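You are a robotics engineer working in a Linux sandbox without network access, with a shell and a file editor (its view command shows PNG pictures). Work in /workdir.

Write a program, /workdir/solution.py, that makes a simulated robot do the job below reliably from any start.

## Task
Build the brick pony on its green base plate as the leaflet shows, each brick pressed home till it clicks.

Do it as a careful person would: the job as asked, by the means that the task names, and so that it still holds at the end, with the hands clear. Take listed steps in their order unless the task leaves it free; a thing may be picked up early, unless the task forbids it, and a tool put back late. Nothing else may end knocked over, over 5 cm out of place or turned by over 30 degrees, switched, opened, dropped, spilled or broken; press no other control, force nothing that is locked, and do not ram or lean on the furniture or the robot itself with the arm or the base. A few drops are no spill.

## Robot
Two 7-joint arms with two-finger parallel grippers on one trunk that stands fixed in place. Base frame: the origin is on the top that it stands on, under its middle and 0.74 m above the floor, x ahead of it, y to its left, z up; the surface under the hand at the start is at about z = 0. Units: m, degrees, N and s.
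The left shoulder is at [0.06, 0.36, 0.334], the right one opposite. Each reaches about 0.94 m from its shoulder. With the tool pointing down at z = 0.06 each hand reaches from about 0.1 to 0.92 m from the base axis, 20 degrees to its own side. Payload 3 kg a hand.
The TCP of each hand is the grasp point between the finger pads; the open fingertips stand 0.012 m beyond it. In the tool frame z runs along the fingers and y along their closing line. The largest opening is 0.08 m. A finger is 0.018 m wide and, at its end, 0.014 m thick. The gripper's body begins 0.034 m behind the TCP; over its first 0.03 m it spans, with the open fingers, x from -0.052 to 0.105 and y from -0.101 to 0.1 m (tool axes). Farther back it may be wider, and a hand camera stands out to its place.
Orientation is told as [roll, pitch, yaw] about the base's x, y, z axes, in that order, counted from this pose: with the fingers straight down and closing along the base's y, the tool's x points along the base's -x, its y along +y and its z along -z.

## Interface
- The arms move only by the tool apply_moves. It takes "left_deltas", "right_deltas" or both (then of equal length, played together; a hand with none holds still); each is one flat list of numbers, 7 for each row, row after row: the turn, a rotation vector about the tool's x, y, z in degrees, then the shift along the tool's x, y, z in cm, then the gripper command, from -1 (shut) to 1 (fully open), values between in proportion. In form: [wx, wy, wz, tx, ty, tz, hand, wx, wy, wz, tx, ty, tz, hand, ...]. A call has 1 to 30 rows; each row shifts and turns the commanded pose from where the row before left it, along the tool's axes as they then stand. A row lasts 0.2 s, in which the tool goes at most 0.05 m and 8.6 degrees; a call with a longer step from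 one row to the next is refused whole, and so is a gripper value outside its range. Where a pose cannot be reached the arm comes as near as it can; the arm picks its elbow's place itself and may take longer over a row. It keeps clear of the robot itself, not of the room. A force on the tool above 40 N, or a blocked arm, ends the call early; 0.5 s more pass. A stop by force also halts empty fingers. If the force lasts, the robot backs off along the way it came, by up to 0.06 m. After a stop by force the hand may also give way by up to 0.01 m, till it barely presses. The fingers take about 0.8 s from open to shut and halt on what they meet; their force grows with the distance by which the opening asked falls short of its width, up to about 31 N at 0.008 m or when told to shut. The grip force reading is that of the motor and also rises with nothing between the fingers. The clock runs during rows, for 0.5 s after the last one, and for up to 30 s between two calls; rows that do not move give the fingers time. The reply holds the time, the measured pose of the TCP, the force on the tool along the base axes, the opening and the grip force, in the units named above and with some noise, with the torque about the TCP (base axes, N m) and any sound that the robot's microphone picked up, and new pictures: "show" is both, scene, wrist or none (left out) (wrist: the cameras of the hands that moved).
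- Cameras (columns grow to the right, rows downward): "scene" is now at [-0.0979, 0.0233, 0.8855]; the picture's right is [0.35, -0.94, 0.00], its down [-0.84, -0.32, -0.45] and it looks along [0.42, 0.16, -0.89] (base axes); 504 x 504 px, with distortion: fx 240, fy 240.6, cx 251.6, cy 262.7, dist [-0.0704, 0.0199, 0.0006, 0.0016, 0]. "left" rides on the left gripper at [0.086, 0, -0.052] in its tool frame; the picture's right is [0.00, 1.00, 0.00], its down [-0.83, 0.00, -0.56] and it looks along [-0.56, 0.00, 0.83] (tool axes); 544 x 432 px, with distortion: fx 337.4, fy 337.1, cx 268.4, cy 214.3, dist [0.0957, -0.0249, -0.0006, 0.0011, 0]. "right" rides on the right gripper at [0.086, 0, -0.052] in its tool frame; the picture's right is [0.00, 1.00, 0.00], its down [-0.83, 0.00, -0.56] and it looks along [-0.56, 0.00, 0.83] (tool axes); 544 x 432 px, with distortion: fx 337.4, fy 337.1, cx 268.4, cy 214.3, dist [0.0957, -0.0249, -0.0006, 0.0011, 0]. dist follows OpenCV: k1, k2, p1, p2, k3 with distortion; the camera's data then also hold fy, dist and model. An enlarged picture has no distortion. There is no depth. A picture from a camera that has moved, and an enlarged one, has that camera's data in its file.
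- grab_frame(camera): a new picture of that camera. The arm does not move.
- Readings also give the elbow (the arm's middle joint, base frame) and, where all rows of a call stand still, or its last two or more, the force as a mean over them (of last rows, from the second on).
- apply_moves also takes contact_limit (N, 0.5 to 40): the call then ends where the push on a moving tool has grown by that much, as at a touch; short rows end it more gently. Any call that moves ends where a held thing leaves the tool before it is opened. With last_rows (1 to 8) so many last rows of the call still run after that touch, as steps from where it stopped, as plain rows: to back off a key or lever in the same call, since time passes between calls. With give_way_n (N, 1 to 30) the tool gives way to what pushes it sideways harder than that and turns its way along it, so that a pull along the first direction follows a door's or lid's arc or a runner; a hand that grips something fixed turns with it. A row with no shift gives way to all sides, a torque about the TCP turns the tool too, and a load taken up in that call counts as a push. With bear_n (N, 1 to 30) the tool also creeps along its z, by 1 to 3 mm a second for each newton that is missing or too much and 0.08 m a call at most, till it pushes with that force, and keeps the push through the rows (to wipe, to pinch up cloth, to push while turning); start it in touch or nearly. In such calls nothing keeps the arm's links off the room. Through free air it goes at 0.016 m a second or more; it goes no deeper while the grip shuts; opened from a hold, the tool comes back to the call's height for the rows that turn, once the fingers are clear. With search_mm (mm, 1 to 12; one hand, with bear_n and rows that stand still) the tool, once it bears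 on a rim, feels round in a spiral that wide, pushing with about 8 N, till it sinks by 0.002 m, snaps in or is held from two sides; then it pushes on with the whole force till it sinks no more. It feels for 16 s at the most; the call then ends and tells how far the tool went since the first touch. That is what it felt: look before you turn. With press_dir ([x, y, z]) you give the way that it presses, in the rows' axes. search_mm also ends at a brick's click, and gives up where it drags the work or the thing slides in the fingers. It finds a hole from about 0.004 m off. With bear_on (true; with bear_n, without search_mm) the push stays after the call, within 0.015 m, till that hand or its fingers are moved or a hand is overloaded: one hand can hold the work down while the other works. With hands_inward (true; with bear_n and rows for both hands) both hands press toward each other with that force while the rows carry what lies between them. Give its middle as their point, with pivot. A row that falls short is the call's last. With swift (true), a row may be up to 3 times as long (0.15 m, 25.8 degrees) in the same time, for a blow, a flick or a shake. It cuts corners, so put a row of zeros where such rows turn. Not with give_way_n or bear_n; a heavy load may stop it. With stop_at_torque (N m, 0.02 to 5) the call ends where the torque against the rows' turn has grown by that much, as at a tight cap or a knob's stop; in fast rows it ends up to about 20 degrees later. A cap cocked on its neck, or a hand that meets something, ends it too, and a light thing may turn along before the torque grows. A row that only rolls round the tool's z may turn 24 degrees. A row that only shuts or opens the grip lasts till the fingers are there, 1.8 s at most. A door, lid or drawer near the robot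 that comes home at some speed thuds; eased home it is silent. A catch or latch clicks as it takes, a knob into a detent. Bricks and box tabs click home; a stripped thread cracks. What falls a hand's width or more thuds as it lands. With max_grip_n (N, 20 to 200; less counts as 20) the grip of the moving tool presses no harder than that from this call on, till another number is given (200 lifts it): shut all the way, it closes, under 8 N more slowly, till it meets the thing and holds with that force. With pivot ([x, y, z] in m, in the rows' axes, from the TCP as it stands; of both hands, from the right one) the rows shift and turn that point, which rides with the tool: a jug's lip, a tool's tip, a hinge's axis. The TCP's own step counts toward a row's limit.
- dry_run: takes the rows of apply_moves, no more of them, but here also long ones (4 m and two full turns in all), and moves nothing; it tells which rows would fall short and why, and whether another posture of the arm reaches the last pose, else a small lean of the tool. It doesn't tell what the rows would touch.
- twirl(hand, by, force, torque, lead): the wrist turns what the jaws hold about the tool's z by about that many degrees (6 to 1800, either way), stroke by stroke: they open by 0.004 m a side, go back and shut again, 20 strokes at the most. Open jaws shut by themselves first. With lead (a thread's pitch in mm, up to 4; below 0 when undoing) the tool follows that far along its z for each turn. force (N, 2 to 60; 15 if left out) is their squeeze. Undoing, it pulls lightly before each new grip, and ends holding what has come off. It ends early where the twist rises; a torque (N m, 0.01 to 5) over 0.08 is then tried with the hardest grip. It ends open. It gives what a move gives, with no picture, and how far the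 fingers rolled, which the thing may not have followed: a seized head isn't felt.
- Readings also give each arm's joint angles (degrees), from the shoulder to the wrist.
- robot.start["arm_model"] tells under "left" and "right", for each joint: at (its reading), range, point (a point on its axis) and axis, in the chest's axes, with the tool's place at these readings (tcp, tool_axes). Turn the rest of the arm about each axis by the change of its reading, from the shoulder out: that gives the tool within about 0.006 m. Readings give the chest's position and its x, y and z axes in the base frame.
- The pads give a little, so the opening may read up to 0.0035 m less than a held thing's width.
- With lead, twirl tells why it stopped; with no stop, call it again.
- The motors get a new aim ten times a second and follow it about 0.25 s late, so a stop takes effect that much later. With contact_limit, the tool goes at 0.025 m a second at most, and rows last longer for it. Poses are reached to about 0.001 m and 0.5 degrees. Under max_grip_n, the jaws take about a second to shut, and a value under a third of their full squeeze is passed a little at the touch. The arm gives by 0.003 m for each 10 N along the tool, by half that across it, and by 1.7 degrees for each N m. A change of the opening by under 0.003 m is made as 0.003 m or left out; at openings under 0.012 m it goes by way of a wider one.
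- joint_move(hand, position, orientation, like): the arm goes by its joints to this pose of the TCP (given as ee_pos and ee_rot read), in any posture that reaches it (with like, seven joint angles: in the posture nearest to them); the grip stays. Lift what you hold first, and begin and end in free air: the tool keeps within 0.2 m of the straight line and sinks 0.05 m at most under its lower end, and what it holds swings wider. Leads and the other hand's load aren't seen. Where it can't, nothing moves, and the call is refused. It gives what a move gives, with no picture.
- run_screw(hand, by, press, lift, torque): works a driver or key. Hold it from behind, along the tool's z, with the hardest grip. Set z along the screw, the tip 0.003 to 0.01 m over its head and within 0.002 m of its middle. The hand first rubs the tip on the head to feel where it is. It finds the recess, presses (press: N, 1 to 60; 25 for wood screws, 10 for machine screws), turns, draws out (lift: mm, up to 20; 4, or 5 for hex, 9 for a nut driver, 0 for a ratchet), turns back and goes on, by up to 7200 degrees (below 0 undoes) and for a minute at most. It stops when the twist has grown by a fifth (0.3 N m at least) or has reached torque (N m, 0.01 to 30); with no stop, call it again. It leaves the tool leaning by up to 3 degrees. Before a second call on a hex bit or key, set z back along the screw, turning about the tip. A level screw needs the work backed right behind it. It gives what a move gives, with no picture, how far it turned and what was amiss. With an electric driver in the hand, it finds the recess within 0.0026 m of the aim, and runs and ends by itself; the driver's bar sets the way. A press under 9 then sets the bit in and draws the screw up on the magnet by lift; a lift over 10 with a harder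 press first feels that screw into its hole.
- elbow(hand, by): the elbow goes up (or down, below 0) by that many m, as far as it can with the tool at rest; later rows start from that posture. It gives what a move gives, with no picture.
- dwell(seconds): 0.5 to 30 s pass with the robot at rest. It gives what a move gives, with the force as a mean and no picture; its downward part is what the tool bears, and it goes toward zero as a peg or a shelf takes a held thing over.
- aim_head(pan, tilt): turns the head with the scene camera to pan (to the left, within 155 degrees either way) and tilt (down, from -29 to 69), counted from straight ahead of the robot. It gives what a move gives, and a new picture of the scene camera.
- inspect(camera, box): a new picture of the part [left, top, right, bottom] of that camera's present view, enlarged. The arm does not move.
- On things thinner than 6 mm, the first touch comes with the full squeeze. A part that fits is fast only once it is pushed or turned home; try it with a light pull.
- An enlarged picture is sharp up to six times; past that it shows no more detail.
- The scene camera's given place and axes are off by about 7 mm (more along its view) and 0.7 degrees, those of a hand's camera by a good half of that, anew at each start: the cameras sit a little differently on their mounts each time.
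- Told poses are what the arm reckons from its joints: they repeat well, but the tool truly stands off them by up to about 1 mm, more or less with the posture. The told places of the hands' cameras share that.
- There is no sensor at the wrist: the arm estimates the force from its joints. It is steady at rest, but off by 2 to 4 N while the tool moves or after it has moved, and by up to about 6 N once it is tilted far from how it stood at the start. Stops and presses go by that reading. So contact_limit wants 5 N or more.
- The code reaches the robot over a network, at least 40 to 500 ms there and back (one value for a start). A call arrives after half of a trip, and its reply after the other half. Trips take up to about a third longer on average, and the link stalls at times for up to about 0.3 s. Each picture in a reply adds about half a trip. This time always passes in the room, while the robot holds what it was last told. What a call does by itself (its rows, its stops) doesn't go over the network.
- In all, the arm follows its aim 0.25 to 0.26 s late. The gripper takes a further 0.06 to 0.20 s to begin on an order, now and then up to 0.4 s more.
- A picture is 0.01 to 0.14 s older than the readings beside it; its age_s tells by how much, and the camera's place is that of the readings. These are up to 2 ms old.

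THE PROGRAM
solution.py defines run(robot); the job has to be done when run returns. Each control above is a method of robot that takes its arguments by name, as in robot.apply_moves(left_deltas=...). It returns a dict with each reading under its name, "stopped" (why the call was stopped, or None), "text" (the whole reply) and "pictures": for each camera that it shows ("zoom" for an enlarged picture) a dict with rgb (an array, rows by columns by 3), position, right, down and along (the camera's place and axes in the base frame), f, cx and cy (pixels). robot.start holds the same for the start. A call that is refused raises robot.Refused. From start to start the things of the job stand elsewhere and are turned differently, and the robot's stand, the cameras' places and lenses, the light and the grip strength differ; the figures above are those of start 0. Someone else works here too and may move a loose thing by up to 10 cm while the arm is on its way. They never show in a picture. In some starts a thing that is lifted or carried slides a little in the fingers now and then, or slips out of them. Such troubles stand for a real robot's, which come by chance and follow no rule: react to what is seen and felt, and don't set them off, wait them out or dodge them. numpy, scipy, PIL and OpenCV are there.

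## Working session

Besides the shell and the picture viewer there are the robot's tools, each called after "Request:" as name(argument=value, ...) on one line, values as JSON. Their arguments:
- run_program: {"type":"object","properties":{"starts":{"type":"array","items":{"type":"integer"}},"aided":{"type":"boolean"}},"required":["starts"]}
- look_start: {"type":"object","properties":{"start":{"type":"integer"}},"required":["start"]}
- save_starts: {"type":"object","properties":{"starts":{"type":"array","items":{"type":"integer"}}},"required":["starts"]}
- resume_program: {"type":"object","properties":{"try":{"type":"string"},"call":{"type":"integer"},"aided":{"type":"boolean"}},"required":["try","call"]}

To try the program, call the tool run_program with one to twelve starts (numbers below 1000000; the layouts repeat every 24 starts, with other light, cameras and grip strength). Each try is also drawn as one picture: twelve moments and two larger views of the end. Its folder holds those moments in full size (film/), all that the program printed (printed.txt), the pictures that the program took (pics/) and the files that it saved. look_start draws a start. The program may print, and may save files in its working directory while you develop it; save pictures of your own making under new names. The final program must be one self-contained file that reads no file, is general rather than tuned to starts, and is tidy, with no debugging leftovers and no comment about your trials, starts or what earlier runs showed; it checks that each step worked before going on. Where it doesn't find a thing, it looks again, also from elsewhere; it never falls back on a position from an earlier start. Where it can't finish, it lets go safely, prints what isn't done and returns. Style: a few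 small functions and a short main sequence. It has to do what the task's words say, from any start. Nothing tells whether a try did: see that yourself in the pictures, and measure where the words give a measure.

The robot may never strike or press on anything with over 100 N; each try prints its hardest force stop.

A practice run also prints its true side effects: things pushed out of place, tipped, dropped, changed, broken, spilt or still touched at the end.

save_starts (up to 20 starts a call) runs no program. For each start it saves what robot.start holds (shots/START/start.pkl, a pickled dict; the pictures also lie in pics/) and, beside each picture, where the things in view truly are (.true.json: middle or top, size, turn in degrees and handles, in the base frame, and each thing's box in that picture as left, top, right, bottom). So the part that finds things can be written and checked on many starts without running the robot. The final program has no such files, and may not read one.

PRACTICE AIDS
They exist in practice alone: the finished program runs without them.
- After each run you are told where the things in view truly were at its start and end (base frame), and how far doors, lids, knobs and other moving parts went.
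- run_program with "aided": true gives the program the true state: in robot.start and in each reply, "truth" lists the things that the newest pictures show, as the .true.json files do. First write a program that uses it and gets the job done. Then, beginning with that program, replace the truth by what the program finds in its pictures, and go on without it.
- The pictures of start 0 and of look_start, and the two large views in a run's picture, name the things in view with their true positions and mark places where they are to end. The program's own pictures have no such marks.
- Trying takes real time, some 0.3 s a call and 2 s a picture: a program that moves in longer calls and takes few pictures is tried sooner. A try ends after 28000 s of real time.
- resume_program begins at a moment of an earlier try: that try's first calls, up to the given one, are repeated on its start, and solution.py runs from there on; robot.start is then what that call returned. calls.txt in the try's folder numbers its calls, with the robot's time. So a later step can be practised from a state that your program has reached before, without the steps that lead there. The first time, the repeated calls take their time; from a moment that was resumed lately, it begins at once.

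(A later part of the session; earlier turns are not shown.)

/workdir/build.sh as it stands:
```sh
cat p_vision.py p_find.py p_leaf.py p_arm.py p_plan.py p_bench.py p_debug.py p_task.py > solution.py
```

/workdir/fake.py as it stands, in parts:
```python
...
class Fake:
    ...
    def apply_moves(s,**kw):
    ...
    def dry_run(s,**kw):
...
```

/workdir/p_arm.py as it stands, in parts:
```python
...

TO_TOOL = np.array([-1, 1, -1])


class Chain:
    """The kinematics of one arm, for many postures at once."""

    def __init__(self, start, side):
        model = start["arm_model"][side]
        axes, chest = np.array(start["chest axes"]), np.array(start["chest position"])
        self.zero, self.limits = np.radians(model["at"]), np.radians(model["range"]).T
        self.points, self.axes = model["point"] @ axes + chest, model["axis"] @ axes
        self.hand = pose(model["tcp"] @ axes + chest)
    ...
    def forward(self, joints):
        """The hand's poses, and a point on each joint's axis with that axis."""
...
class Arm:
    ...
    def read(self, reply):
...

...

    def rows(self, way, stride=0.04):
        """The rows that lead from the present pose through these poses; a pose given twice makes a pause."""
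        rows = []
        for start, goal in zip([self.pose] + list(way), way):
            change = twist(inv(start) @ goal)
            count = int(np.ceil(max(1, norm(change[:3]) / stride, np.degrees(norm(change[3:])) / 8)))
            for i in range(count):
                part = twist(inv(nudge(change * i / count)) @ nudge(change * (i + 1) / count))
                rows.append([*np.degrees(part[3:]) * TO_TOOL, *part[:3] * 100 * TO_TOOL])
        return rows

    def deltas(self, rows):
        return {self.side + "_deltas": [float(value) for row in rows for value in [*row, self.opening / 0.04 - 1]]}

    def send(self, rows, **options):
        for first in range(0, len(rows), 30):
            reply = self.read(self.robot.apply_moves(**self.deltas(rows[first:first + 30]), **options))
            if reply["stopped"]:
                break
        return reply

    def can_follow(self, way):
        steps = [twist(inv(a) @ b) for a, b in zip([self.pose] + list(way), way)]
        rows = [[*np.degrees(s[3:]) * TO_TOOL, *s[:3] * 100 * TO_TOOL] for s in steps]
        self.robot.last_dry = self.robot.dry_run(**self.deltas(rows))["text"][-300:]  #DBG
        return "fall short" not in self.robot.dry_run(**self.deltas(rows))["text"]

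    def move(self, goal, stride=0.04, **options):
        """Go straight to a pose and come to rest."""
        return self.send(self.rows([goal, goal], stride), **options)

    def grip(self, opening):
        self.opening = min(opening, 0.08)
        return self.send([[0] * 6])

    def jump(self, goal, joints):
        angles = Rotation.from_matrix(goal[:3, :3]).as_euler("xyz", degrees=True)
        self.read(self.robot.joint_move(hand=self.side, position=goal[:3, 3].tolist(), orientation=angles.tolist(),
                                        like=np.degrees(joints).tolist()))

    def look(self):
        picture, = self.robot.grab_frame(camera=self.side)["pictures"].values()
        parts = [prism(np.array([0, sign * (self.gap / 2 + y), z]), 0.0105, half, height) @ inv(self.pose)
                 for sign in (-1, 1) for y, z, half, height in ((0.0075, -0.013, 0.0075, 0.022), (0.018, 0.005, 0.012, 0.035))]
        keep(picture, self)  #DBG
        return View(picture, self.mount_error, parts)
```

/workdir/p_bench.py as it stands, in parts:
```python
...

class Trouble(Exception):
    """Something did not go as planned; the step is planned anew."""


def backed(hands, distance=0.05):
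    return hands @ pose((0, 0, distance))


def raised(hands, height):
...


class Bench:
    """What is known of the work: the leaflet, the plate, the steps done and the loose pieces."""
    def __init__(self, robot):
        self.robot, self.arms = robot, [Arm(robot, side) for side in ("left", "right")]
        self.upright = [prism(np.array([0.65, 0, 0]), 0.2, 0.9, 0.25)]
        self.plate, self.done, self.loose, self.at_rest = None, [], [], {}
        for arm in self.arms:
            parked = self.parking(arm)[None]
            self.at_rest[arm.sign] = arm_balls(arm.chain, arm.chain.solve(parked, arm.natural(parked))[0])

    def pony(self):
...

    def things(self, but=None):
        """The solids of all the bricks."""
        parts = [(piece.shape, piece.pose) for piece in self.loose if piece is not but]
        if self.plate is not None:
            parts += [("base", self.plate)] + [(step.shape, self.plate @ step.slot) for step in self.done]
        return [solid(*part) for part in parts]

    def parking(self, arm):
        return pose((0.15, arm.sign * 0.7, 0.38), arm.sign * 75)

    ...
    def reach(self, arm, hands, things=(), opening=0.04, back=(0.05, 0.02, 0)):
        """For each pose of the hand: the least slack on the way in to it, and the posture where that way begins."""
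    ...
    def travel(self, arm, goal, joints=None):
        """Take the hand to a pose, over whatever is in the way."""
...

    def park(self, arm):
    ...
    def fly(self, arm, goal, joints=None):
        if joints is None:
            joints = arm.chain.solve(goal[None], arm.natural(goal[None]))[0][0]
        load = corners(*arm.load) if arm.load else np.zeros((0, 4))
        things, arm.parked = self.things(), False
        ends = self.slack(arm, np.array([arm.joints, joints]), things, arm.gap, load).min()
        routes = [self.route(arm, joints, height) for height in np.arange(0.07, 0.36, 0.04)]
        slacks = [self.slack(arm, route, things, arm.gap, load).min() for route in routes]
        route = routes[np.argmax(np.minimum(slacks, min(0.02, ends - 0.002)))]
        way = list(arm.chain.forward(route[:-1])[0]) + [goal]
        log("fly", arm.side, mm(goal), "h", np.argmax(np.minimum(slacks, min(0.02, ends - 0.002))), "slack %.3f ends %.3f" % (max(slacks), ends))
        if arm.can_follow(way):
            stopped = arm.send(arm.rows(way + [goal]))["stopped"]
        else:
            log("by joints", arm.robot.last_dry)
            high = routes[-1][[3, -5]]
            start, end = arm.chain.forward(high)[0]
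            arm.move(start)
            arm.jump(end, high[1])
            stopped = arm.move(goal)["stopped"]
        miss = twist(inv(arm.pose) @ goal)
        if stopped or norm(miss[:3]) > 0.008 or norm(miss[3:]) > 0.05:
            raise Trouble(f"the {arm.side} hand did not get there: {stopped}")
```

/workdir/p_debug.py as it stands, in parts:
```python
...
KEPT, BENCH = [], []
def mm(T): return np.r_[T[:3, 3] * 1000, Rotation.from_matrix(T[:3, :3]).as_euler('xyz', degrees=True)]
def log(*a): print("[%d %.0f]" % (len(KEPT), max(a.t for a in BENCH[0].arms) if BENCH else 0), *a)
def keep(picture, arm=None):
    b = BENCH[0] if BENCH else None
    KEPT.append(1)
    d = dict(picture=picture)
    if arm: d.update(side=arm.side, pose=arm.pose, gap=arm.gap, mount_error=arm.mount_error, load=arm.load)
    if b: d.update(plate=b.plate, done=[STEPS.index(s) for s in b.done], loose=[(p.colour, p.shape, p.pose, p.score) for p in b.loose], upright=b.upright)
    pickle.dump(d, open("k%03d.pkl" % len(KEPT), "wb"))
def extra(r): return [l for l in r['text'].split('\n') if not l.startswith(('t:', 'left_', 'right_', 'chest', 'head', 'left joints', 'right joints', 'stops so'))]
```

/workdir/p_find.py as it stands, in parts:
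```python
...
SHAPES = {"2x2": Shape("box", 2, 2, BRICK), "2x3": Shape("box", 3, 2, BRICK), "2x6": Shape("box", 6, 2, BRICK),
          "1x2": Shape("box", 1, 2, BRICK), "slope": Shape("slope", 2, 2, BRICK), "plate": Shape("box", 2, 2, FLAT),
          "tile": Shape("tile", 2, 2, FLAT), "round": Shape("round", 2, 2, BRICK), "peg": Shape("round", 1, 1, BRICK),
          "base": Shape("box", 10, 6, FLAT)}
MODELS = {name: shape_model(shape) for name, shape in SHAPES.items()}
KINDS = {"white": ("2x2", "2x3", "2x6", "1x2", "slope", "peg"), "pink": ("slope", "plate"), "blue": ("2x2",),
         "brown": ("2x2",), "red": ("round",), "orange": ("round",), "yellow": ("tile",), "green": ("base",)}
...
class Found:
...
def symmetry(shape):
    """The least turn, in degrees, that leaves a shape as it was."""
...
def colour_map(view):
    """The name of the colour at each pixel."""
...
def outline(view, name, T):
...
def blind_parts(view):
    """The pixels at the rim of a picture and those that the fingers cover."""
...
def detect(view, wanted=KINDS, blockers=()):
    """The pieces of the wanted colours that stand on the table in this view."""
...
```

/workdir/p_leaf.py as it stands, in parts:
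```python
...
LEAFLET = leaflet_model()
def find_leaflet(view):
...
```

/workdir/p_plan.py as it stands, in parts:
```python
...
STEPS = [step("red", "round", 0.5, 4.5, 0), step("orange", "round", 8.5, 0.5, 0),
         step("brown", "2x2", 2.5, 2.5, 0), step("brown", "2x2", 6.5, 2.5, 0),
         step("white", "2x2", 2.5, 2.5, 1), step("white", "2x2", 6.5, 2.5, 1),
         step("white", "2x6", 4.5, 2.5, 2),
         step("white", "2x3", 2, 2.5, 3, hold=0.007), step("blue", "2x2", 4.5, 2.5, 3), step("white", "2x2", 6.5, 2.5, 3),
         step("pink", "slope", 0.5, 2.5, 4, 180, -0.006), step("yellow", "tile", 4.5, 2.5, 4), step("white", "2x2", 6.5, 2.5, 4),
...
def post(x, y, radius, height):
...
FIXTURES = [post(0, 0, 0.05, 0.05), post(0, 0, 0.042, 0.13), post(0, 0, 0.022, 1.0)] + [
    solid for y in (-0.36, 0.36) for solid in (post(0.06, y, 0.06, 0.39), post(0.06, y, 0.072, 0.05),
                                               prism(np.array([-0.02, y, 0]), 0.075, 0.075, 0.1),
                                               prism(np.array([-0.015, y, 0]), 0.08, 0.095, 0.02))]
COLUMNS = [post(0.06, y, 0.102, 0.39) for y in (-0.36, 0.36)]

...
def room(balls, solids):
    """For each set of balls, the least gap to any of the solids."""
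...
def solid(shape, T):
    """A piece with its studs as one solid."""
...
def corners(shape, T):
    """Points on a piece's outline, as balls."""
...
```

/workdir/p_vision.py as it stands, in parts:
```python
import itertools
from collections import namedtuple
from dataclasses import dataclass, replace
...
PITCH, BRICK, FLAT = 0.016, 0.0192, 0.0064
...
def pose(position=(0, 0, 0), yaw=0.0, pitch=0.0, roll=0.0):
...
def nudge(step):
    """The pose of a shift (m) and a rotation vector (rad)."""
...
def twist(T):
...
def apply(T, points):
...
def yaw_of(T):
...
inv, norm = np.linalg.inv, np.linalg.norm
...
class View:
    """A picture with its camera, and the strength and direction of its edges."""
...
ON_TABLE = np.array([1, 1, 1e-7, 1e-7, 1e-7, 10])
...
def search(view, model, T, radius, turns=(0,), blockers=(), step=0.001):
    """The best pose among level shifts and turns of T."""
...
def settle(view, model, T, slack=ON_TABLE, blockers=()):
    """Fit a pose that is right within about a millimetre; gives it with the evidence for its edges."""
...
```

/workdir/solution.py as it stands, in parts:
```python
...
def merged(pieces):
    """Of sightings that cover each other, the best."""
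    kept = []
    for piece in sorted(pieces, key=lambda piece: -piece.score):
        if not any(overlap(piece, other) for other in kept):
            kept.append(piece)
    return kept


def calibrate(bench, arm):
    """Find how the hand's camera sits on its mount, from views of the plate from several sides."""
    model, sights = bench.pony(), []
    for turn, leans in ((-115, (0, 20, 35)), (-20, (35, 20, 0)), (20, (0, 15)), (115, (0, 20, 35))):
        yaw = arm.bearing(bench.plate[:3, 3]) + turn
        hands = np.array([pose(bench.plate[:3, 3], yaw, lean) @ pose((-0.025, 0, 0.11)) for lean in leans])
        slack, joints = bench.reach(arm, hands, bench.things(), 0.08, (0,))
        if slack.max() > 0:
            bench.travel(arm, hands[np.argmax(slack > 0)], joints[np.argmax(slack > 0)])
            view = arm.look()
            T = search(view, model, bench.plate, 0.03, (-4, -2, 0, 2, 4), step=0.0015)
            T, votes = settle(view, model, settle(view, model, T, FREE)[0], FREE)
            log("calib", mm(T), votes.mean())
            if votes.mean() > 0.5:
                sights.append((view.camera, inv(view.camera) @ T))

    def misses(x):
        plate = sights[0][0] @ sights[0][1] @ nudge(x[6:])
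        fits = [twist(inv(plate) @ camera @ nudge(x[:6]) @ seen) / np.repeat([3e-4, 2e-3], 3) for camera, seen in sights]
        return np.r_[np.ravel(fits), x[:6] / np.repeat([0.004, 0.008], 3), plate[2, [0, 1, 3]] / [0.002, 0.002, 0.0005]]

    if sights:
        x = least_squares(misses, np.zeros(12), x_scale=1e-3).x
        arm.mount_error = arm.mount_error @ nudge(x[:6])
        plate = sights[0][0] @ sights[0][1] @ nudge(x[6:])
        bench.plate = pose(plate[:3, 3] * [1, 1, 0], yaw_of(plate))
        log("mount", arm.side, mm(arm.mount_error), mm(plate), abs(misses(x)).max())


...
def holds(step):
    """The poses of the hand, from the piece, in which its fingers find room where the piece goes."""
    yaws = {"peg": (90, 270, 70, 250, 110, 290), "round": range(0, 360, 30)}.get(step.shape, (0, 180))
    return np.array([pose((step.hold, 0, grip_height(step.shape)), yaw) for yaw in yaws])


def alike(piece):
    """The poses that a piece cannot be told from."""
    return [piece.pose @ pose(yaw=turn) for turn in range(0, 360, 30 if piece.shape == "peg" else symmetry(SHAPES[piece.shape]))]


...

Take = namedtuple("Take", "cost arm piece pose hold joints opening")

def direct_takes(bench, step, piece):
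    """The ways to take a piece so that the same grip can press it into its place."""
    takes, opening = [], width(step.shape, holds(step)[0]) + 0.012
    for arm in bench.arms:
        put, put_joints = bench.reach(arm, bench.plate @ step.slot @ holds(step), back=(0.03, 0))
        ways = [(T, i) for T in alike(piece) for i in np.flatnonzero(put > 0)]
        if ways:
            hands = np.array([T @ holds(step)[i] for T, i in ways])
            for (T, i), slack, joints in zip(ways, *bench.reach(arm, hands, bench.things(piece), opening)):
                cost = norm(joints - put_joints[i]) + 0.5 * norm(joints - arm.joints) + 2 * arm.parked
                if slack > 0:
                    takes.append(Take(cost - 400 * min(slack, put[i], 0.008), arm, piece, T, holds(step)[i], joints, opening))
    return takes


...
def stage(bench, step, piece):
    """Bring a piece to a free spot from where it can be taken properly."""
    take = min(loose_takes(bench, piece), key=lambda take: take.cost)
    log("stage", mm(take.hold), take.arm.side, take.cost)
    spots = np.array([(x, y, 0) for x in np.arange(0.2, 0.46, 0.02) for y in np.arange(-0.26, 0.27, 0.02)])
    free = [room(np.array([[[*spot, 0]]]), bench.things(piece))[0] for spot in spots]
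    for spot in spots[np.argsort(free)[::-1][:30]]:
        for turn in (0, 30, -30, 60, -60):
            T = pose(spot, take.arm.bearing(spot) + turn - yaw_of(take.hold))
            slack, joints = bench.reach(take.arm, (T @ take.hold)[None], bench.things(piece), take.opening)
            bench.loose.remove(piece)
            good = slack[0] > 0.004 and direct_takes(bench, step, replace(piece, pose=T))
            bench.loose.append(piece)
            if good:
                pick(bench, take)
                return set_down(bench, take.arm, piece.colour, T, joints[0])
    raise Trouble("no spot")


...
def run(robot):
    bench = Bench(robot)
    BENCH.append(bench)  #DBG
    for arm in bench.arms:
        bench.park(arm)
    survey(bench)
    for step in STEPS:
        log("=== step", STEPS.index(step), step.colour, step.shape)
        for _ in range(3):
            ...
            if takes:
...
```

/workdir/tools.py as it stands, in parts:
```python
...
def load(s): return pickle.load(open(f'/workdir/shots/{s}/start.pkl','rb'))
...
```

```bash
cd /workdir && export OMP_NUM_THREADS=1 && python - <<'E'
s=open('p_vision.py').read()
s+='''

def track(view, model, guesses, radius, turns=(0,), slack=ON_TABLE, blockers=()):
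    """Look for a model round each guess, till one fits well; gives the best pose and the share of its edges that show."""
    best = None, 0
    for T in guesses:
        T = search(view, model, T, radius, turns, blockers, max(0.0007, radius / 16))
        T, votes = settle(view, model, settle(view, model, T, slack, blockers)[0], slack, blockers)
        if len(votes) > 15 and votes.mean() > best[1]:
            best = T, votes.mean()
        if best[1] > 0.75:
            break
    return best
'''
open('p_vision.py','w').write(s)

s=open('p_arm.py').read()
s=s.replace('''TO_TOOL = np.array([-1, 1, -1])
''','''TO_TOOL = np.array([-1, 1, -1])
STILL = [0.0] * 6


class Trouble(Exception):
    """Something did not go as planned; the step is planned anew."""


def row(change):
    return [*np.degrees(change[3:]) * TO_TOOL, *change[:3] * 100 * TO_TOOL]
''')
old=s[s.index("    def rows(self"):s.index("    def jump(")]
new='''    def rows(self, way, stride=0.04):
        """The rows that lead from the present pose through these poses."""
        rows = []
        for start, goal in zip([self.pose] + list(way), way):
            change = twist(inv(start) @ goal)
            count = int(np.ceil(max(1, norm(change[:3]) / stride, np.degrees(norm(change[3:])) / 8)))
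            rows += [row(twist(inv(nudge(change * i / count)) @ nudge(change * (i + 1) / count))) for i in range(count)]
        return rows

    def deltas(self, rows):
        return {self.side + "_deltas": [float(value) for each in rows for value in [*each, self.opening / 0.04 - 1]]}

    def send(self, rows, **options):
        for first in range(0, len(rows), 30):
            reply = self.read(self.robot.apply_moves(**self.deltas(rows[first:first + 30]), **options))
            if reply["stopped"] or "heard" in reply["text"]: log("told", extra(reply))
            if reply["stopped"]:
                break
        return reply

    def can_follow(self, way):
        rows = [row(twist(inv(a) @ b)) for a, b in zip([self.pose] + list(way), way)]
        text = self.robot.dry_run(**self.deltas(rows))["text"]
        if "fall short" in text: log("dry", text[:250])
        return "fall short" not in text

    def move(self, *way, stride=0.04):
        """Go through these poses and come to rest at the last."""
        stopped = self.send(self.rows(way, stride) + [STILL])["stopped"]
        miss = twist(inv(self.pose) @ way[-1])
        if stopped or norm(miss[:3]) > 0.005 or norm(miss[3:]) > 0.04:
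            raise Trouble(f"the {self.side} hand did not get to its place: {stopped}")

    def shift(self, offset, turn=0.0, stride=0.01):
        """Shift the hand's aim along the base axes and turn it about the upright, leaving its tilt alone."""
        count = int(np.ceil(max(1, norm(offset) / stride)))
        change = np.r_[offset @ self.pose[:3, :3], np.radians(turn) * self.pose[2, :3]]
        return self.send([row(change / count)] * count + [STILL])

    def grip(self, opening):
        self.opening = min(opening, 0.08)
        self.send([STILL])

'''
s=s.replace(old,new)
old=s[s.index("        self.read(self.robot.joint_move("):s.index("    def look(")]
new='''        try:
            self.read(self.robot.joint_move(hand=self.side, position=goal[:3, 3].tolist(), orientation=angles.tolist(),
                                            like=np.degrees(joints).tolist()))
        except self.robot.Refused as refusal:
            raise Trouble(refusal)

'''
s=s.replace(old,new)
open('p_arm.py','w').write(s)

s=open('p_bench.py').read()
s=s.replace('''class Trouble(Exception):
    """Something did not go as planned; the step is planned anew."""


''','')
old=s[s.index("        if arm.can_follow(way):"):]
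new='''        if not arm.can_follow(way):
            high = routes[-1][[3, -5]]
            start, end = arm.chain.forward(high)[0]
            arm.move(start)
            arm.jump(end, high[1])
            way = [goal]
        arm.move(*way)
'''
s=s.replace(old,new)
s=s.replace('''        log("fly", arm.side, mm(goal), "h", np.argmax(np.minimum(slacks, min(0.02, ends - 0.002))), "slack %.3f ends %.3f" % (max(slacks), ends))
''','''        if max(slacks) < 0: log("fly", arm.side, mm(goal), "h", np.argmax(np.minimum(slacks, min(0.02, ends - 0.002))), "slack %.3f ends %.3f" % (max(slacks), ends))
''')
old=s[s.index("    def things("):s.index("    def parking(")]
new='''    def things(self, but=None, steps=None):
        """The solids of the loose pieces, the plate and the steps done, or those given."""
        parts = [(piece.shape, piece.pose) for piece in self.loose if piece is not but]
        if self.plate is not None:
            parts += [("base", self.plate)] + [(step.shape, self.plate @ step.slot) for step in steps or self.done]
        return [solid(*part) for part in parts]

'''
s=s.replace(old,new)
s=s.replace("self.plate, self.done, self.loose, self.at_rest = None, [], [], {}","self.plate, self.done, self.loose, self.failed, self.at_rest = None, [], [], [], {}")
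open('p_bench.py','w').write(s)
s=open('p_plan.py').read()
s=s.replace("post(0.06, y, 0.102, 0.39)","post(0.06, y, 0.1, 0.39)")
open('p_plan.py','w').write(s)
E
cat > p_look.py <<'E'


# ---------------------------------------------------------------- looking

# Where each hand looks from: bearing, distance from its shoulder and lean, for the left arm.
OUTLOOKS = ((80, 0.31, 38), (32, 0.38, 36), (-8, 0.32, 40), (-36, 0.49, 34), (-66, 0.34, 38))
FREE = np.ones(6)
NEARLY_FLAT = np.array([1, 1, 0.002, 0.01, 0.01, 10])


def outlooks(arm, attempt):
    """Poses from which a hand's camera sees its half of the table; each attempt has others."""
    turn, back = ((0, 0), (-18, 0.03), (16, -0.02), (-8, -0.04), (7, 0.06))[attempt % 5]
    foot = arm.chain.points[0] * [1, 1, 0]
    return [pose(foot, arm.sign * (bearing + turn)) @ pose((distance - back, 0, 0.27), 0, lean + 100 * back)
            for bearing, distance, lean in OUTLOOKS]


def look_from(bench, arm, hand):
    bench.travel(arm, hand)
    return arm.look()


def overlap(a, b):
    return min(room(corners(one.shape, one.pose)[None], [solid(two.shape, two.pose)])[0] for one, two in ((a, b), (b, a))) < -0.002


def merged(pieces):
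    """Of sightings that cover each other, the best."""
    kept = []
    for piece in sorted(pieces, key=lambda piece: -piece.score):
        if not any(overlap(piece, other) for other in kept):
            kept.append(piece)
    return kept


def level(T):
    return pose(T[:3, 3] * [1, 1, 0], yaw_of(T))


def calibrate(bench, arm):
    """Find how the hand's camera sits on its mount, from views of the plate from several sides."""
    model, sights = bench.pony(), []
    for turn, leans in ((-115, (0, 20, 35, -15)), (-30, (35, 45, 20, 0)), (30, (0, 15, 30, 45)), (115, (0, 20, 35, -15))):
        yaw = arm.bearing(bench.plate[:3, 3]) + turn
        hands = np.array([pose(bench.plate[:3, 3], yaw, lean) @ pose((-0.025, 0, 0.11)) for lean in leans])
        slack, joints = bench.reach(arm, hands, bench.things(), 0.08, (0,))
        if slack.max() > 0.01:
            bench.travel(arm, hands[np.argmax(slack > 0.01)], joints[np.argmax(slack > 0.01)])
            view = arm.look()
            T, shown = track(view, model, [raised(bench.plate, z) for z in (0, 0.004, -0.004, 0.008, -0.008)], 0.026, range(-4, 5, 2), FREE)
            log("calib", T is not None and mm(T), "%.2f" % shown)
            if shown > 0.68:
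                sights.append((view.camera, inv(view.camera) @ T))

    def misses(x):
        plate = sights[0][0] @ sights[0][1] @ nudge(x[6:])
        fits = [twist(inv(plate) @ camera @ nudge(x[:6]) @ seen) / np.repeat([3e-4, 2e-3], 3) for camera, seen in sights]
        return np.r_[np.ravel(fits), x[:6] / np.repeat([0.004, 0.008], 3), plate[2, [0, 1, 3]] / [0.002, 0.002, 0.0005]]

    if sights:
        x = least_squares(misses, np.zeros(12), x_scale=1e-3, loss="soft_l1", f_scale=2).x
        arm.mount_error = arm.mount_error @ nudge(x[:6])
        if len(sights) > 2:
            bench.plate = level(sights[0][0] @ sights[0][1] @ nudge(x[6:]))
        log("mount", arm.side, mm(arm.mount_error), mm(bench.plate), "%.1f" % abs(misses(x)).max())


def missing(bench):
    """The colours and shapes of the pieces still to be built in whose place is not known."""
    needed = Counter((step.colour, step.shape) for step in STEPS[len(bench.done):])
    return needed - Counter((piece.colour, piece.shape) for piece in bench.loose)


def note(bench, view):
    view.blockers += bench.things()[len(bench.loose):]
    bench.loose = merged(bench.loose + detect(view, [colour for colour in KINDS if colour != "green"]))


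def find_missing(bench, near):
    """Look over the table, beginning near that point, till the places of all pieces are known."""
    for attempt in range(1, 5):
        views = [(arm, hand) for arm in bench.arms for hand in outlooks(arm, attempt)]
        for arm, hand in sorted(views, key=lambda view: (view[0].sign * near[1] < 0, norm(view[1][:2, 3] - near[:2]))):
            if not missing(bench):
                return
            log("missing", dict(missing(bench)))
            note(bench, look_from(bench, arm, hand))


def survey(bench):
    """Find the leaflet, the plate and the loose pieces."""
    for arm in bench.arms:
        bench.park(arm)
    bench.robot.aim_head(pan=0, tilt=58)
    picture, = bench.robot.inspect(camera="scene", box=[100, 110, 404, 414])["pictures"].values()
    keep(picture)  #DBG
    bench.upright = list(LEAFLET.solids @ inv(find_leaflet(View(picture))))
    views, plates = [], []
    for attempt in range(5):
        views += [(arm, look_from(bench, arm, hand)) for arm in bench.arms for hand in outlooks(arm, attempt)]
        plates = merged(piece for _, view in views[-10:] for piece in detect(view, ["green"]))
        if plates:
            break
    else:
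        raise Trouble("the base plate is nowhere to be seen")
    bench.plate = plates[0].pose
    for arm in bench.arms[::-1]:
        calibrate(bench, arm)
    for arm, view in views:
        view.camera = view.camera @ arm.mount_error
        note(bench, view)
    find_missing(bench, np.array([0.3, 0.01]))
    log("loose", len(bench.loose), [(p.colour, p.shape, int(p.score)) for p in bench.loose])
E
cat > p_task.py <<'E'


# ---------------------------------------------------------------- taking and setting down

Take = namedtuple("Take", "cost arm piece pose hold joints opening")


def grip_height(shape):
    return 0.018 if SHAPES[shape].height == BRICK else 0.0132


def holds(step):
    """The poses of the hand, from the piece, in which its fingers find room where the piece goes."""
    yaws = {"peg": (90, 270, 70, 250, 110, 290), "round": range(0, 360, 30)}.get(step.shape, (0, 180))
    return np.array([pose((step.hold, 0, grip_height(step.shape)), yaw) for yaw in yaws])


def alike(piece):
    """The poses that a piece cannot be told from."""
    return [piece.pose @ pose(yaw=turn) for turn in range(0, 360, 30 if piece.shape == "peg" else symmetry(SHAPES[piece.shape]))]


def width(shape, hold):
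    return np.ptp(apply(inv(hold), MODELS[shape].points)[:, 1])


def penalty(bench, arm, hand):
    """The cost of a pose of the hand that has led to trouble before."""
    return 10 * sum(other is arm and abs(hand - tried).max() < 0.03 for other, tried in bench.failed)


def direct_takes(bench, step, piece, things):
    """The ways to take a piece so that the same grip can press it into its place."""
    takes, opening = [], width(step.shape, holds(step)[0]) + 0.012
    for arm in bench.arms:
        puts = bench.plate @ step.slot @ holds(step)
        put, put_joints = bench.reach(arm, puts, back=(0.035, 0))
        ways = [(T, i) for T in alike(piece) for i in np.flatnonzero(put > 0)]
        if ways:
            hands = np.array([T @ holds(step)[i] for T, i in ways])
            for (T, i), hand, slack, joints in zip(ways, hands, *bench.reach(arm, hands, things, opening)):
                if slack > 0 and not penalty(bench, arm, hand):
                    cost = norm(joints - put_joints[i]) + 0.5 * norm(joints - arm.joints) + 2 * arm.parked
                    cost += penalty(bench, arm, puts[i]) - 400 * min(slack, put[i], 0.008)
                    takes.append(Take(cost, arm, piece, T, holds(step)[i], joints, opening))
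    return takes


def loose_takes(bench, piece, things):
    """The ways to get hold of a piece at all: leaning, askew or by its end."""
    takes, ways, shape = [], defaultdict(list), SHAPES[piece.shape]
    for lean, yaw, end in itertools.product((0, 15, 28, 38, 46, 51, 56), range(0, 360, 15), (0, 0.5, 1)):
        period = 180 if piece.shape in ("slope", "2x6") else 90
        askew = 0 if shape.form == "round" else abs((yaw + period / 2) % period - period / 2)
        low = 0.001 - apply(pose(pitch=lean), [(0.009, 0, -0.012), (0.056, 0, 0.044)])[:, 2].min()
        if askew <= 30 and (low < 0.017 or shape.height == BRICK) and (lean > 40 or not end):
            middle = pose((-0.004 * (shape.form == "slope"), 0, max(low, grip_height(piece.shape))), yaw)
            hold = middle @ pose((end * (0.004 if shape.nx == 1 else 0.015), 0, 0), 0, lean)
            ways[round(width(piece.shape, hold) + 0.014, 2)].append((lean / 15 + askew / 10 + end, hold))
    for (opening, some), arm in itertools.product(ways.items(), bench.arms):
        hands = np.array([piece.pose @ hold for _, hold in some])
        for (cost, hold), hand, slack, joints in zip(some, hands, *bench.reach(arm, hands, things, opening)):
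            if slack > 0 and opening <= 0.08:
                takes.append(Take(cost + penalty(bench, arm, hand) - 400 * min(slack, 0.008), arm, piece, piece.pose, hold, joints, opening))
    return takes


def best(takes):
    return min(takes, key=lambda take: take.cost)


def colour_of(view, shape, T):
    """The colour of a piece, among those that its shape comes in. Glare can make any of them look white."""
    seen = colour_map(view)[outline(view, shape, T) & ~blind_parts(view)]
    shares = {colour: np.mean(seen == colour) / (4 if colour == "white" else 1) for colour in KINDS if shape in KINDS[colour]}
    log("colours", {k: round(float(v), 2) for k, v in shares.items()})
    return max(shares, key=shares.get)


def pick(bench, take):
    _, arm, piece, T, hold, joints, opening = take
    log("pick", piece.colour, piece.shape, arm.side, mm(T @ hold), "hold", mm(hold))
    bench.failed.append((arm, T @ hold))
    arm.opening = opening
    bench.travel(arm, backed(T @ hold), joints)
    view = arm.look()
    T, shown = track(view, MODELS[piece.shape], [T], 0.012, (0,) if piece.shape == "peg" else range(-9, 10, 3))
    log("piece", T is not None and mm(inv(take.pose) @ T), "%.2f" % shown)
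    if shown < 0.58:
        bench.loose.remove(piece)
        note(bench, view)
        raise Trouble(f"the {piece.colour} piece is not where it was")
    colour, piece.pose, piece.colour = piece.colour, T, colour_of(view, piece.shape, T)
    if colour != piece.colour or not arm.can_follow([T @ hold]):
        raise Trouble(f"the {piece.colour} piece has to be taken another way")
    arm.move(backed(T @ hold, 0.03), T @ hold, stride=0.012)
    arm.grip(0)
    log("grip", arm.gap, mm(inv(T @ hold) @ arm.pose), arm.force)
    if not 0.012 < arm.gap < opening - 0.005:
        raise Trouble(f"the fingers missed the {colour} piece")
    held = inv(arm.pose) @ T
    held[1, 3] = 0
    arm.load = Found(colour, piece.shape, held, piece.score)
    bench.loose.remove(piece)
    bench.failed.pop()
    arm.move(backed(arm.pose), stride=0.02)


def free_spots(bench, things):
    """Places on the table, the roomiest first."""
    spots = np.array([(x, y, 0.01) for x in np.arange(0.18, 0.47, 0.02) for y in np.arange(-0.5, 0.51, 0.02)])
    free = room(np.c_[spots, np.zeros(len(spots))][:, None], things + bench.upright + FIXTURES)
    order = np.argsort(0.1 * norm(spots - [0.33, 0, 0], axis=1) - np.minimum(free, 0.07))
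    return spots[order[free[order] > 0.035]] * [1, 1, 0]


def parking_for(bench, arm, piece, hold, things):
    """A free pose for a piece that is held like this, if possible one from which it can go straight to its place."""
    step = next(step for step in STEPS[len(bench.done):] + STEPS if (step.colour, step.shape) == (piece.colour, piece.shape))
    poses = np.array([pose(spot, arm.bearing(spot) + turn - yaw_of(hold))
                      for spot in free_spots(bench, things)[:120:2] for turn in (0, 35, -35, 70, -70)])
    slack, joints = bench.reach(arm, poses @ hold, things, width(piece.shape, hold) + 0.016)
    good = [i for i in np.flatnonzero(slack > 0.006) if room(corners(piece.shape, poses[i])[None], things)[0] > 0.018]
    if not good:
        raise Trouble("there is no room to set a piece down")
    i = next((i for i in good[:60] if direct_takes(bench, step, replace(piece, pose=poses[i]), things)), good[0])
    return poses[i], joints[i]


def set_down(bench, arm, avoid=()):
    piece = arm.load
    T, joints = parking_for(bench, arm, piece, inv(piece.pose), bench.things(steps=STEPS) + list(avoid))
    log("set down", mm(T))
    bench.travel(arm, backed(T @ inv(piece.pose)), joints)
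    arm.move(raised(T, 0.0005) @ inv(piece.pose), stride=0.012)
    arm.load = None
    bench.loose.append(replace(piece, pose=T))
    arm.grip(arm.gap + 0.012)
    arm.move(backed(arm.pose), stride=0.02)


def relay(bench, piece, avoid=()):
    """Bring a piece to a free spot from where it can be taken properly."""
    takes = loose_takes(bench, piece, bench.things(piece))
    if not takes:
        raise Trouble(f"the {piece.colour} piece is out of reach")
    take = best(takes)
    pick(bench, take)
    set_down(bench, take.arm, avoid)


# ---------------------------------------------------------------- building

IN_HAND = np.array([0.004, 0.001, 0.0007, 0.01, 0.01, 0.03])


def sight(bench, arm, radius):
    """Measure the held piece and the pony in one picture; gives the plate's pose."""
    view, model, expected = arm.look(), MODELS[arm.load.shape], arm.pose @ arm.load.pose
    piece, grip_shown = track(view, model, [expected], 0.003, (0,) if arm.load.shape == "peg" else range(-4, 5, 2), IN_HAND)
    if grip_shown < 0.5:
        raise Trouble("the piece has slid in the fingers")
    plate, shown = track(view, bench.pony(), [bench.plate], radius, (-1, 0, 1), NEARLY_FLAT, model.solids @ inv(piece))
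    log("held", mm(inv(expected) @ piece), "%.2f" % grip_shown, "plate", plate is not None and mm(inv(bench.plate) @ plate), "%.2f" % shown)
    if shown < 0.55:
        raise Trouble("the pony is not where it was")
    arm.load.pose, bench.plate = inv(arm.pose) @ piece, level(plate)
    return plate


def line_up(arm, goal):
    """Bring the held piece to a pose by small corrections."""
    for _ in range(6):
        piece = arm.pose @ arm.load.pose
        miss, turn = goal[:3, 3] - piece[:3, 3], yaw_of(inv(piece) @ goal)
        log("  miss", miss * 1000, "%.2f" % turn, mm(inv(goal) @ piece)[3:5])
        if norm(miss[:2]) < 0.00017 and abs(miss[2]) < 0.0005 and abs(turn) < 0.3:
            break
        arm.shift(0.8 * miss, 0.8 * turn * (abs(turn) > 0.2))


def press(arm, seat):
    """Push the held piece down, harder and harder; tells whether it clicked."""
    height = lambda: (inv(seat) @ arm.pose @ arm.load.pose)[2, 3]
    for push in (height() + 0.0015, 0.002, 0.002, 0.002, 0.002):
        reply = arm.shift(np.array([0, 0, -push]), stride=0.0015)
        log("  push", mm(inv(seat) @ arm.pose @ arm.load.pose), arm.force)
        if "click" in reply["text"]:
            return True
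        if reply["stopped"] or height() > 0.0028:
            break
    t = arm.t  #DBG
    reply = arm.send([STILL] * 2, bear_n=28, search_mm=2)
    log("  searched", mm(inv(seat) @ arm.pose @ arm.load.pose), "%.1fs" % (arm.t - t), arm.force)
    return "click" in reply["text"]


def mount(bench, arm, step):
    aside = pose(0.0015 * np.sign(step.slot - (bench.done or [step])[-1].slot)[:3, 3] * [1, 1, 0])
    bench.travel(arm, raised(bench.plate @ step.slot, 0.032) @ inv(arm.load.pose))
    plate = sight(bench, arm, 0.005)
    arm.move(raised(plate @ aside @ step.slot, 0.007) @ inv(arm.load.pose), stride=0.008)
    seat = sight(bench, arm, 0.002) @ step.slot
    line_up(arm, raised(seat, 0.0052))
    clicked = press(arm, seat)
    arm.shift(np.array([0, 0, max(0, arm.force[2] - 3) * 0.0003]))
    off = inv(sight(bench, arm, 0.003) @ step.slot) @ arm.pose @ arm.load.pose
    log("seen", mm(off), arm.force, "CLICK" if clicked else "NO CLICK")
    if not clicked:
        raise Trouble("the piece did not click")
    arm.load = None
    bench.done.append(step)
    arm.grip(arm.gap + 0.01)
    arm.move(raised(arm.pose, 0.04), stride=0.02)


def build(bench, step):
    """Fetch a step's piece and press it home, or bring it nearer if that needs another grip."""
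    pieces = [piece for piece in bench.loose if (piece.colour, piece.shape) == (step.colour, step.shape)]
    if not pieces:
        raise Trouble(f"no {step.colour} {step.shape} is to be seen")
    pieces = [piece for piece in pieces if piece.score > 0.4 * max(other.score for other in pieces)]
    takes = [take for piece in pieces for take in direct_takes(bench, step, piece, bench.things(piece))]
    if not takes:
        return relay(bench, best([take for piece in pieces for take in loose_takes(bench, piece, bench.things(piece))]).piece)
    take = best(takes)
    pick(bench, take)
    mount(bench, take.arm, step)


def recover(bench):
    for arm in bench.arms:
        if not arm.parked:
            if arm.gap < 0.008:
                arm.load = None
            if not arm.load:
                arm.grip(arm.gap + 0.012)
            arm.move(backed(arm.pose, 0.04), stride=0.02)
            if arm.load:
                set_down(bench, arm)
            near = arm.pose[:3, 3]
    find_missing(bench, near)


def run(robot):
    bench = Bench(robot)
    BENCH.append(bench)  #DBG
    survey(bench)
    troubles = 0
    while len(bench.done) < len(STEPS) and troubles < 4:
        step = STEPS[len(bench.done)]
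        log("=== step", len(bench.done), step.colour, step.shape)
        try:
            build(bench, step)
        except Trouble as trouble:
            troubles += 1
            log("TROUBLE", trouble)
            recover(bench)
    for arm in bench.arms:
        bench.park(arm)
E
sed -i 's/from collections import namedtuple/from collections import Counter, defaultdict, namedtuple/' p_vision.py
sed -i 's/load = corners(\*arm.load) if arm.load/load = corners(arm.load.shape, arm.load.pose) if arm.load/' p_bench.py
sed -i 's/load=arm.load)/load=arm.load and (arm.load.shape, arm.load.pose))/' p_debug.py
echo 'cat p_vision.py p_find.py p_leaf.py p_arm.py p_plan.py p_bench.py p_debug.py p_look.py p_task.py > solution.py' > build.sh
sh build.sh && python -c "import solution" && python -m pyflakes solution.py
```

```text
python3.13: No module named pyflakes
```

Request:
run_program(starts=[22])

```text
start 22: the program ran to its end; ended at 497 s after 273 calls; force stops 0; side effects: none; picture: runs/016_start22/film.png
truly, at the start (base frame, m): green base plate middle [0.403, 0.004, 0.005], turned 43.0 degrees; orange round brick middle [0.198, -0.002, 0.012], turned 92.0 degrees; red round brick middle [0.574, 0.247, 0.012], turned -17.0 degrees; brown two-by-two brick middle [0.405, 0.472, 0.012], turned -92.0 degrees; brown two-by-two brick middle [0.526, 0.387, 0.012], turned -57.0 degrees; white two-by-two brick middle [0.405, -0.207, 0.012], turned -97.0 degrees; white two-by-two brick middle [0.448, -0.125, 0.012], turned 41.0 degrees; white two-by-six brick middle [0.265, -0.036, 0.012], turned 71.0 degrees; white two-by-three brick middle [0.461, 0.159, 0.012], turned -92.0 degrees; blue two-by-two brick middle [0.281, -0.213, 0.012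], turned 66.0 degrees; white two-by-two brick middle [0.324, 0.165, 0.012], turned -140.0 degrees; pink two-by-two sloped brick middle [0.167, -0.077, 0.012], turned -95.0 degrees; yellow two-by-two building tile middle [0.211, 0.171, 0.003], turned -93.0 degrees; white two-by-two brick middle [0.197, 0.354, 0.012], turned 154.0 degrees; white two-by-three brick middle [0.474, 0.253, 0.012], turned -54.0 degrees; pink two-by-two sloped brick middle [0.134, 0.174, 0.012], turned -70.0 degrees
truly, at the end (base frame, m): green base plate middle [0.405, -0.003, 0.005], turned 42.0 degrees; orange round brick middle [0.474, 0.015, 0.018], turned 132.0 degrees; red round brick middle [0.335, -0.022, 0.018], turned -48.0 degrees; brown two-by-two brick middle [0.428, 0.018, 0.018], turned 132.0 degrees; brown two-by-two brick middle [0.381, -0.025, 0.018], turned -138.0 degrees; white two-by-two brick middle [0.428, 0.018, 0.037], turned -48.0 degrees; white two-by-two brick middle [0.381, -0.025, 0.037], turned 42.0 degrees; white two-by-six brick middle [0.257, -0.112, 0.012], turned 72.0 degrees; white two-by-three brick middle [0.461, 0.159, 0.012], turned -92.0 degrees; blue two-by-two brick middle [0.281, -0.213, 0.012], turned 66.0 degrees; white two-by-two brick middle [0.324, 0.165, 0.012], turned -140.0 degrees; pink two-by-two sloped brick middle [0.167, -0.077, 0.012], turned -95.0 degrees; yellow two-by-two building tile middle [0.211, 0.171, 0.003], turned -93.0 degrees; white two-by-two brick middle [0.197, 0.354, 0.012], turned 154.0 degrees; white two-by-three brick middle [0.474, 0.253, 0.012], turned -54.0 degrees; pink two-by-two sloped brick middle [0.134, 0.174, 0.012], turned -70.0 degrees
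.21 -0.13 -0.43] 0.14 [-0.48 -0.08]
[42 385]   push [-0.06 -1.25  2.63 -0.48 -0.08 -0.14] [-2.2  5.1 10.3]
[42 386]   push [ 0.02 -1.52  0.73 -0.68 -0.08 -0.14] [0.4 3.2 9.9]
[42 387] told ['heard: click']
[42 387]   push [ 0.1  -1.52  0.23 -0.48 -0.08 -0.04] [ 0.6  2.8 14.2]
[43 388] held [-0.1   0.19  0.22  0.09  0.02 -0.01] 0.82 plate [-0.23 -1.05  0.24 -0.05  0.01 -0.37] 0.82
[43 388] seen [ 0.16 -0.    0.06 -0.37  0.01  0.21] [1.4 1.5 5.7] CLICK
[43 391] === step 5 white 2x2
[43 391] pick white 2x2 left [ 404.59 -206.62   18.     -0.     -0.     -7.15] hold [ 0.  0. 18.  0.  0.  0.]
[44 396] piece [ 0.15 -1.33 -0.   -0.   -0.   -0.37] 0.88
[44 396] colours {'white': 0.25, 'blue': 0.0, 'brown': 0.0}
[44 400] grip 0.0308 [-0.47  0.7   0.4   0.1   0.1  -0.08] [ 0.39  2.23 -1.02]
[45 406] held [0.32 0.37 0.37 0.11 0.05 0.2 ] 0.81 plate [-0.23  0.31  0.24 -0.13  0.1   0.05] 0.86
[46 408] held [-0.1   0.18 -0.05  0.04 -0.15 -0.02] 0.79 plate [-0.02  0.03  0.15 -0.11  0.1  -0.05] 0.83
[46 408]   miss [-0.5  -0.79 -2.03] -0.05 [ 0.06 -0.2 ]
[46 409]   miss [-0.5  -0.89 -0.13] -0.05 [ 0.06 -0.2 ]
[46 410]   miss [ 0.7   0.11 -0.23] -0.05 [ 0.06 -0.2 ]
[46 411]   miss [-0.4   0.11  0.17] -0.05 [ 0.06 -0.2 ]
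[46 412]   miss [-0.4   0.11  0.17] -0.05 [ 0.06 -0.2 ]
[46 413]   miss [0.5  0.31 0.27] -0.05 [ 0.06 -0.2 ]
[46 416]   push [ 0.22 -0.74  1.42 -0.04  0.1  -0.05] [-0.5  1.4  8. ]
[46 417] told ['heard: click']
[46 417]   push [ 0.4  -0.72  0.23 -0.04  0.   -0.05] [-0.6  1.9  9. ]
[47 418] held [-0.06 -0.34 -0.24 -0.09 -0.03 -0.09] 0.81 plate [ 0.34 -0.63  0.06 -0.11  0.13 -0.19] 0.80
[47 418] seen [ 0.17  0.07  0.09 -0.02 -0.06  0.06] [0.6 1.4 5.2] CLICK
[47 421] === step 6 white 2x6
[47 421] pick white 2x6 left [ 264.36  -34.78   18.      0.     -0.   -108.8 ] hold [  0.   0.  18.   0.   0. 180.]
[48 432] piece [  4.54 -11.15  -0.    -0.    -0.     8.46] 0.11
[48 432] TROUBLE the white piece is not where it was
[48 434] === step 6 white 2x6
[48 434] pick white 2x6 right [264.74 -34.97  18.     0.    -0.    70.74] hold [ 0.  0. 18.  0.  0.  0.]
[49 454] piece [  4.29 -12.1    0.    -0.     0.     8.4 ] 0.10
[49 454] TROUBLE the white piece is not where it was
[49 457] === step 6 white 2x6
[49 457] pick white 2x6 right [ 264.01  -35.13   18.     -0.      0.   -108.63] hold [  0.   0.  18.   0.   0. 180.]
[50 468] piece [-11.42  -0.5    0.     0.     0.     2.52] 0.09
[50 468] TROUBLE the white piece is not where it was
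[50 471] missing {('white', '2x6'): 1}
```

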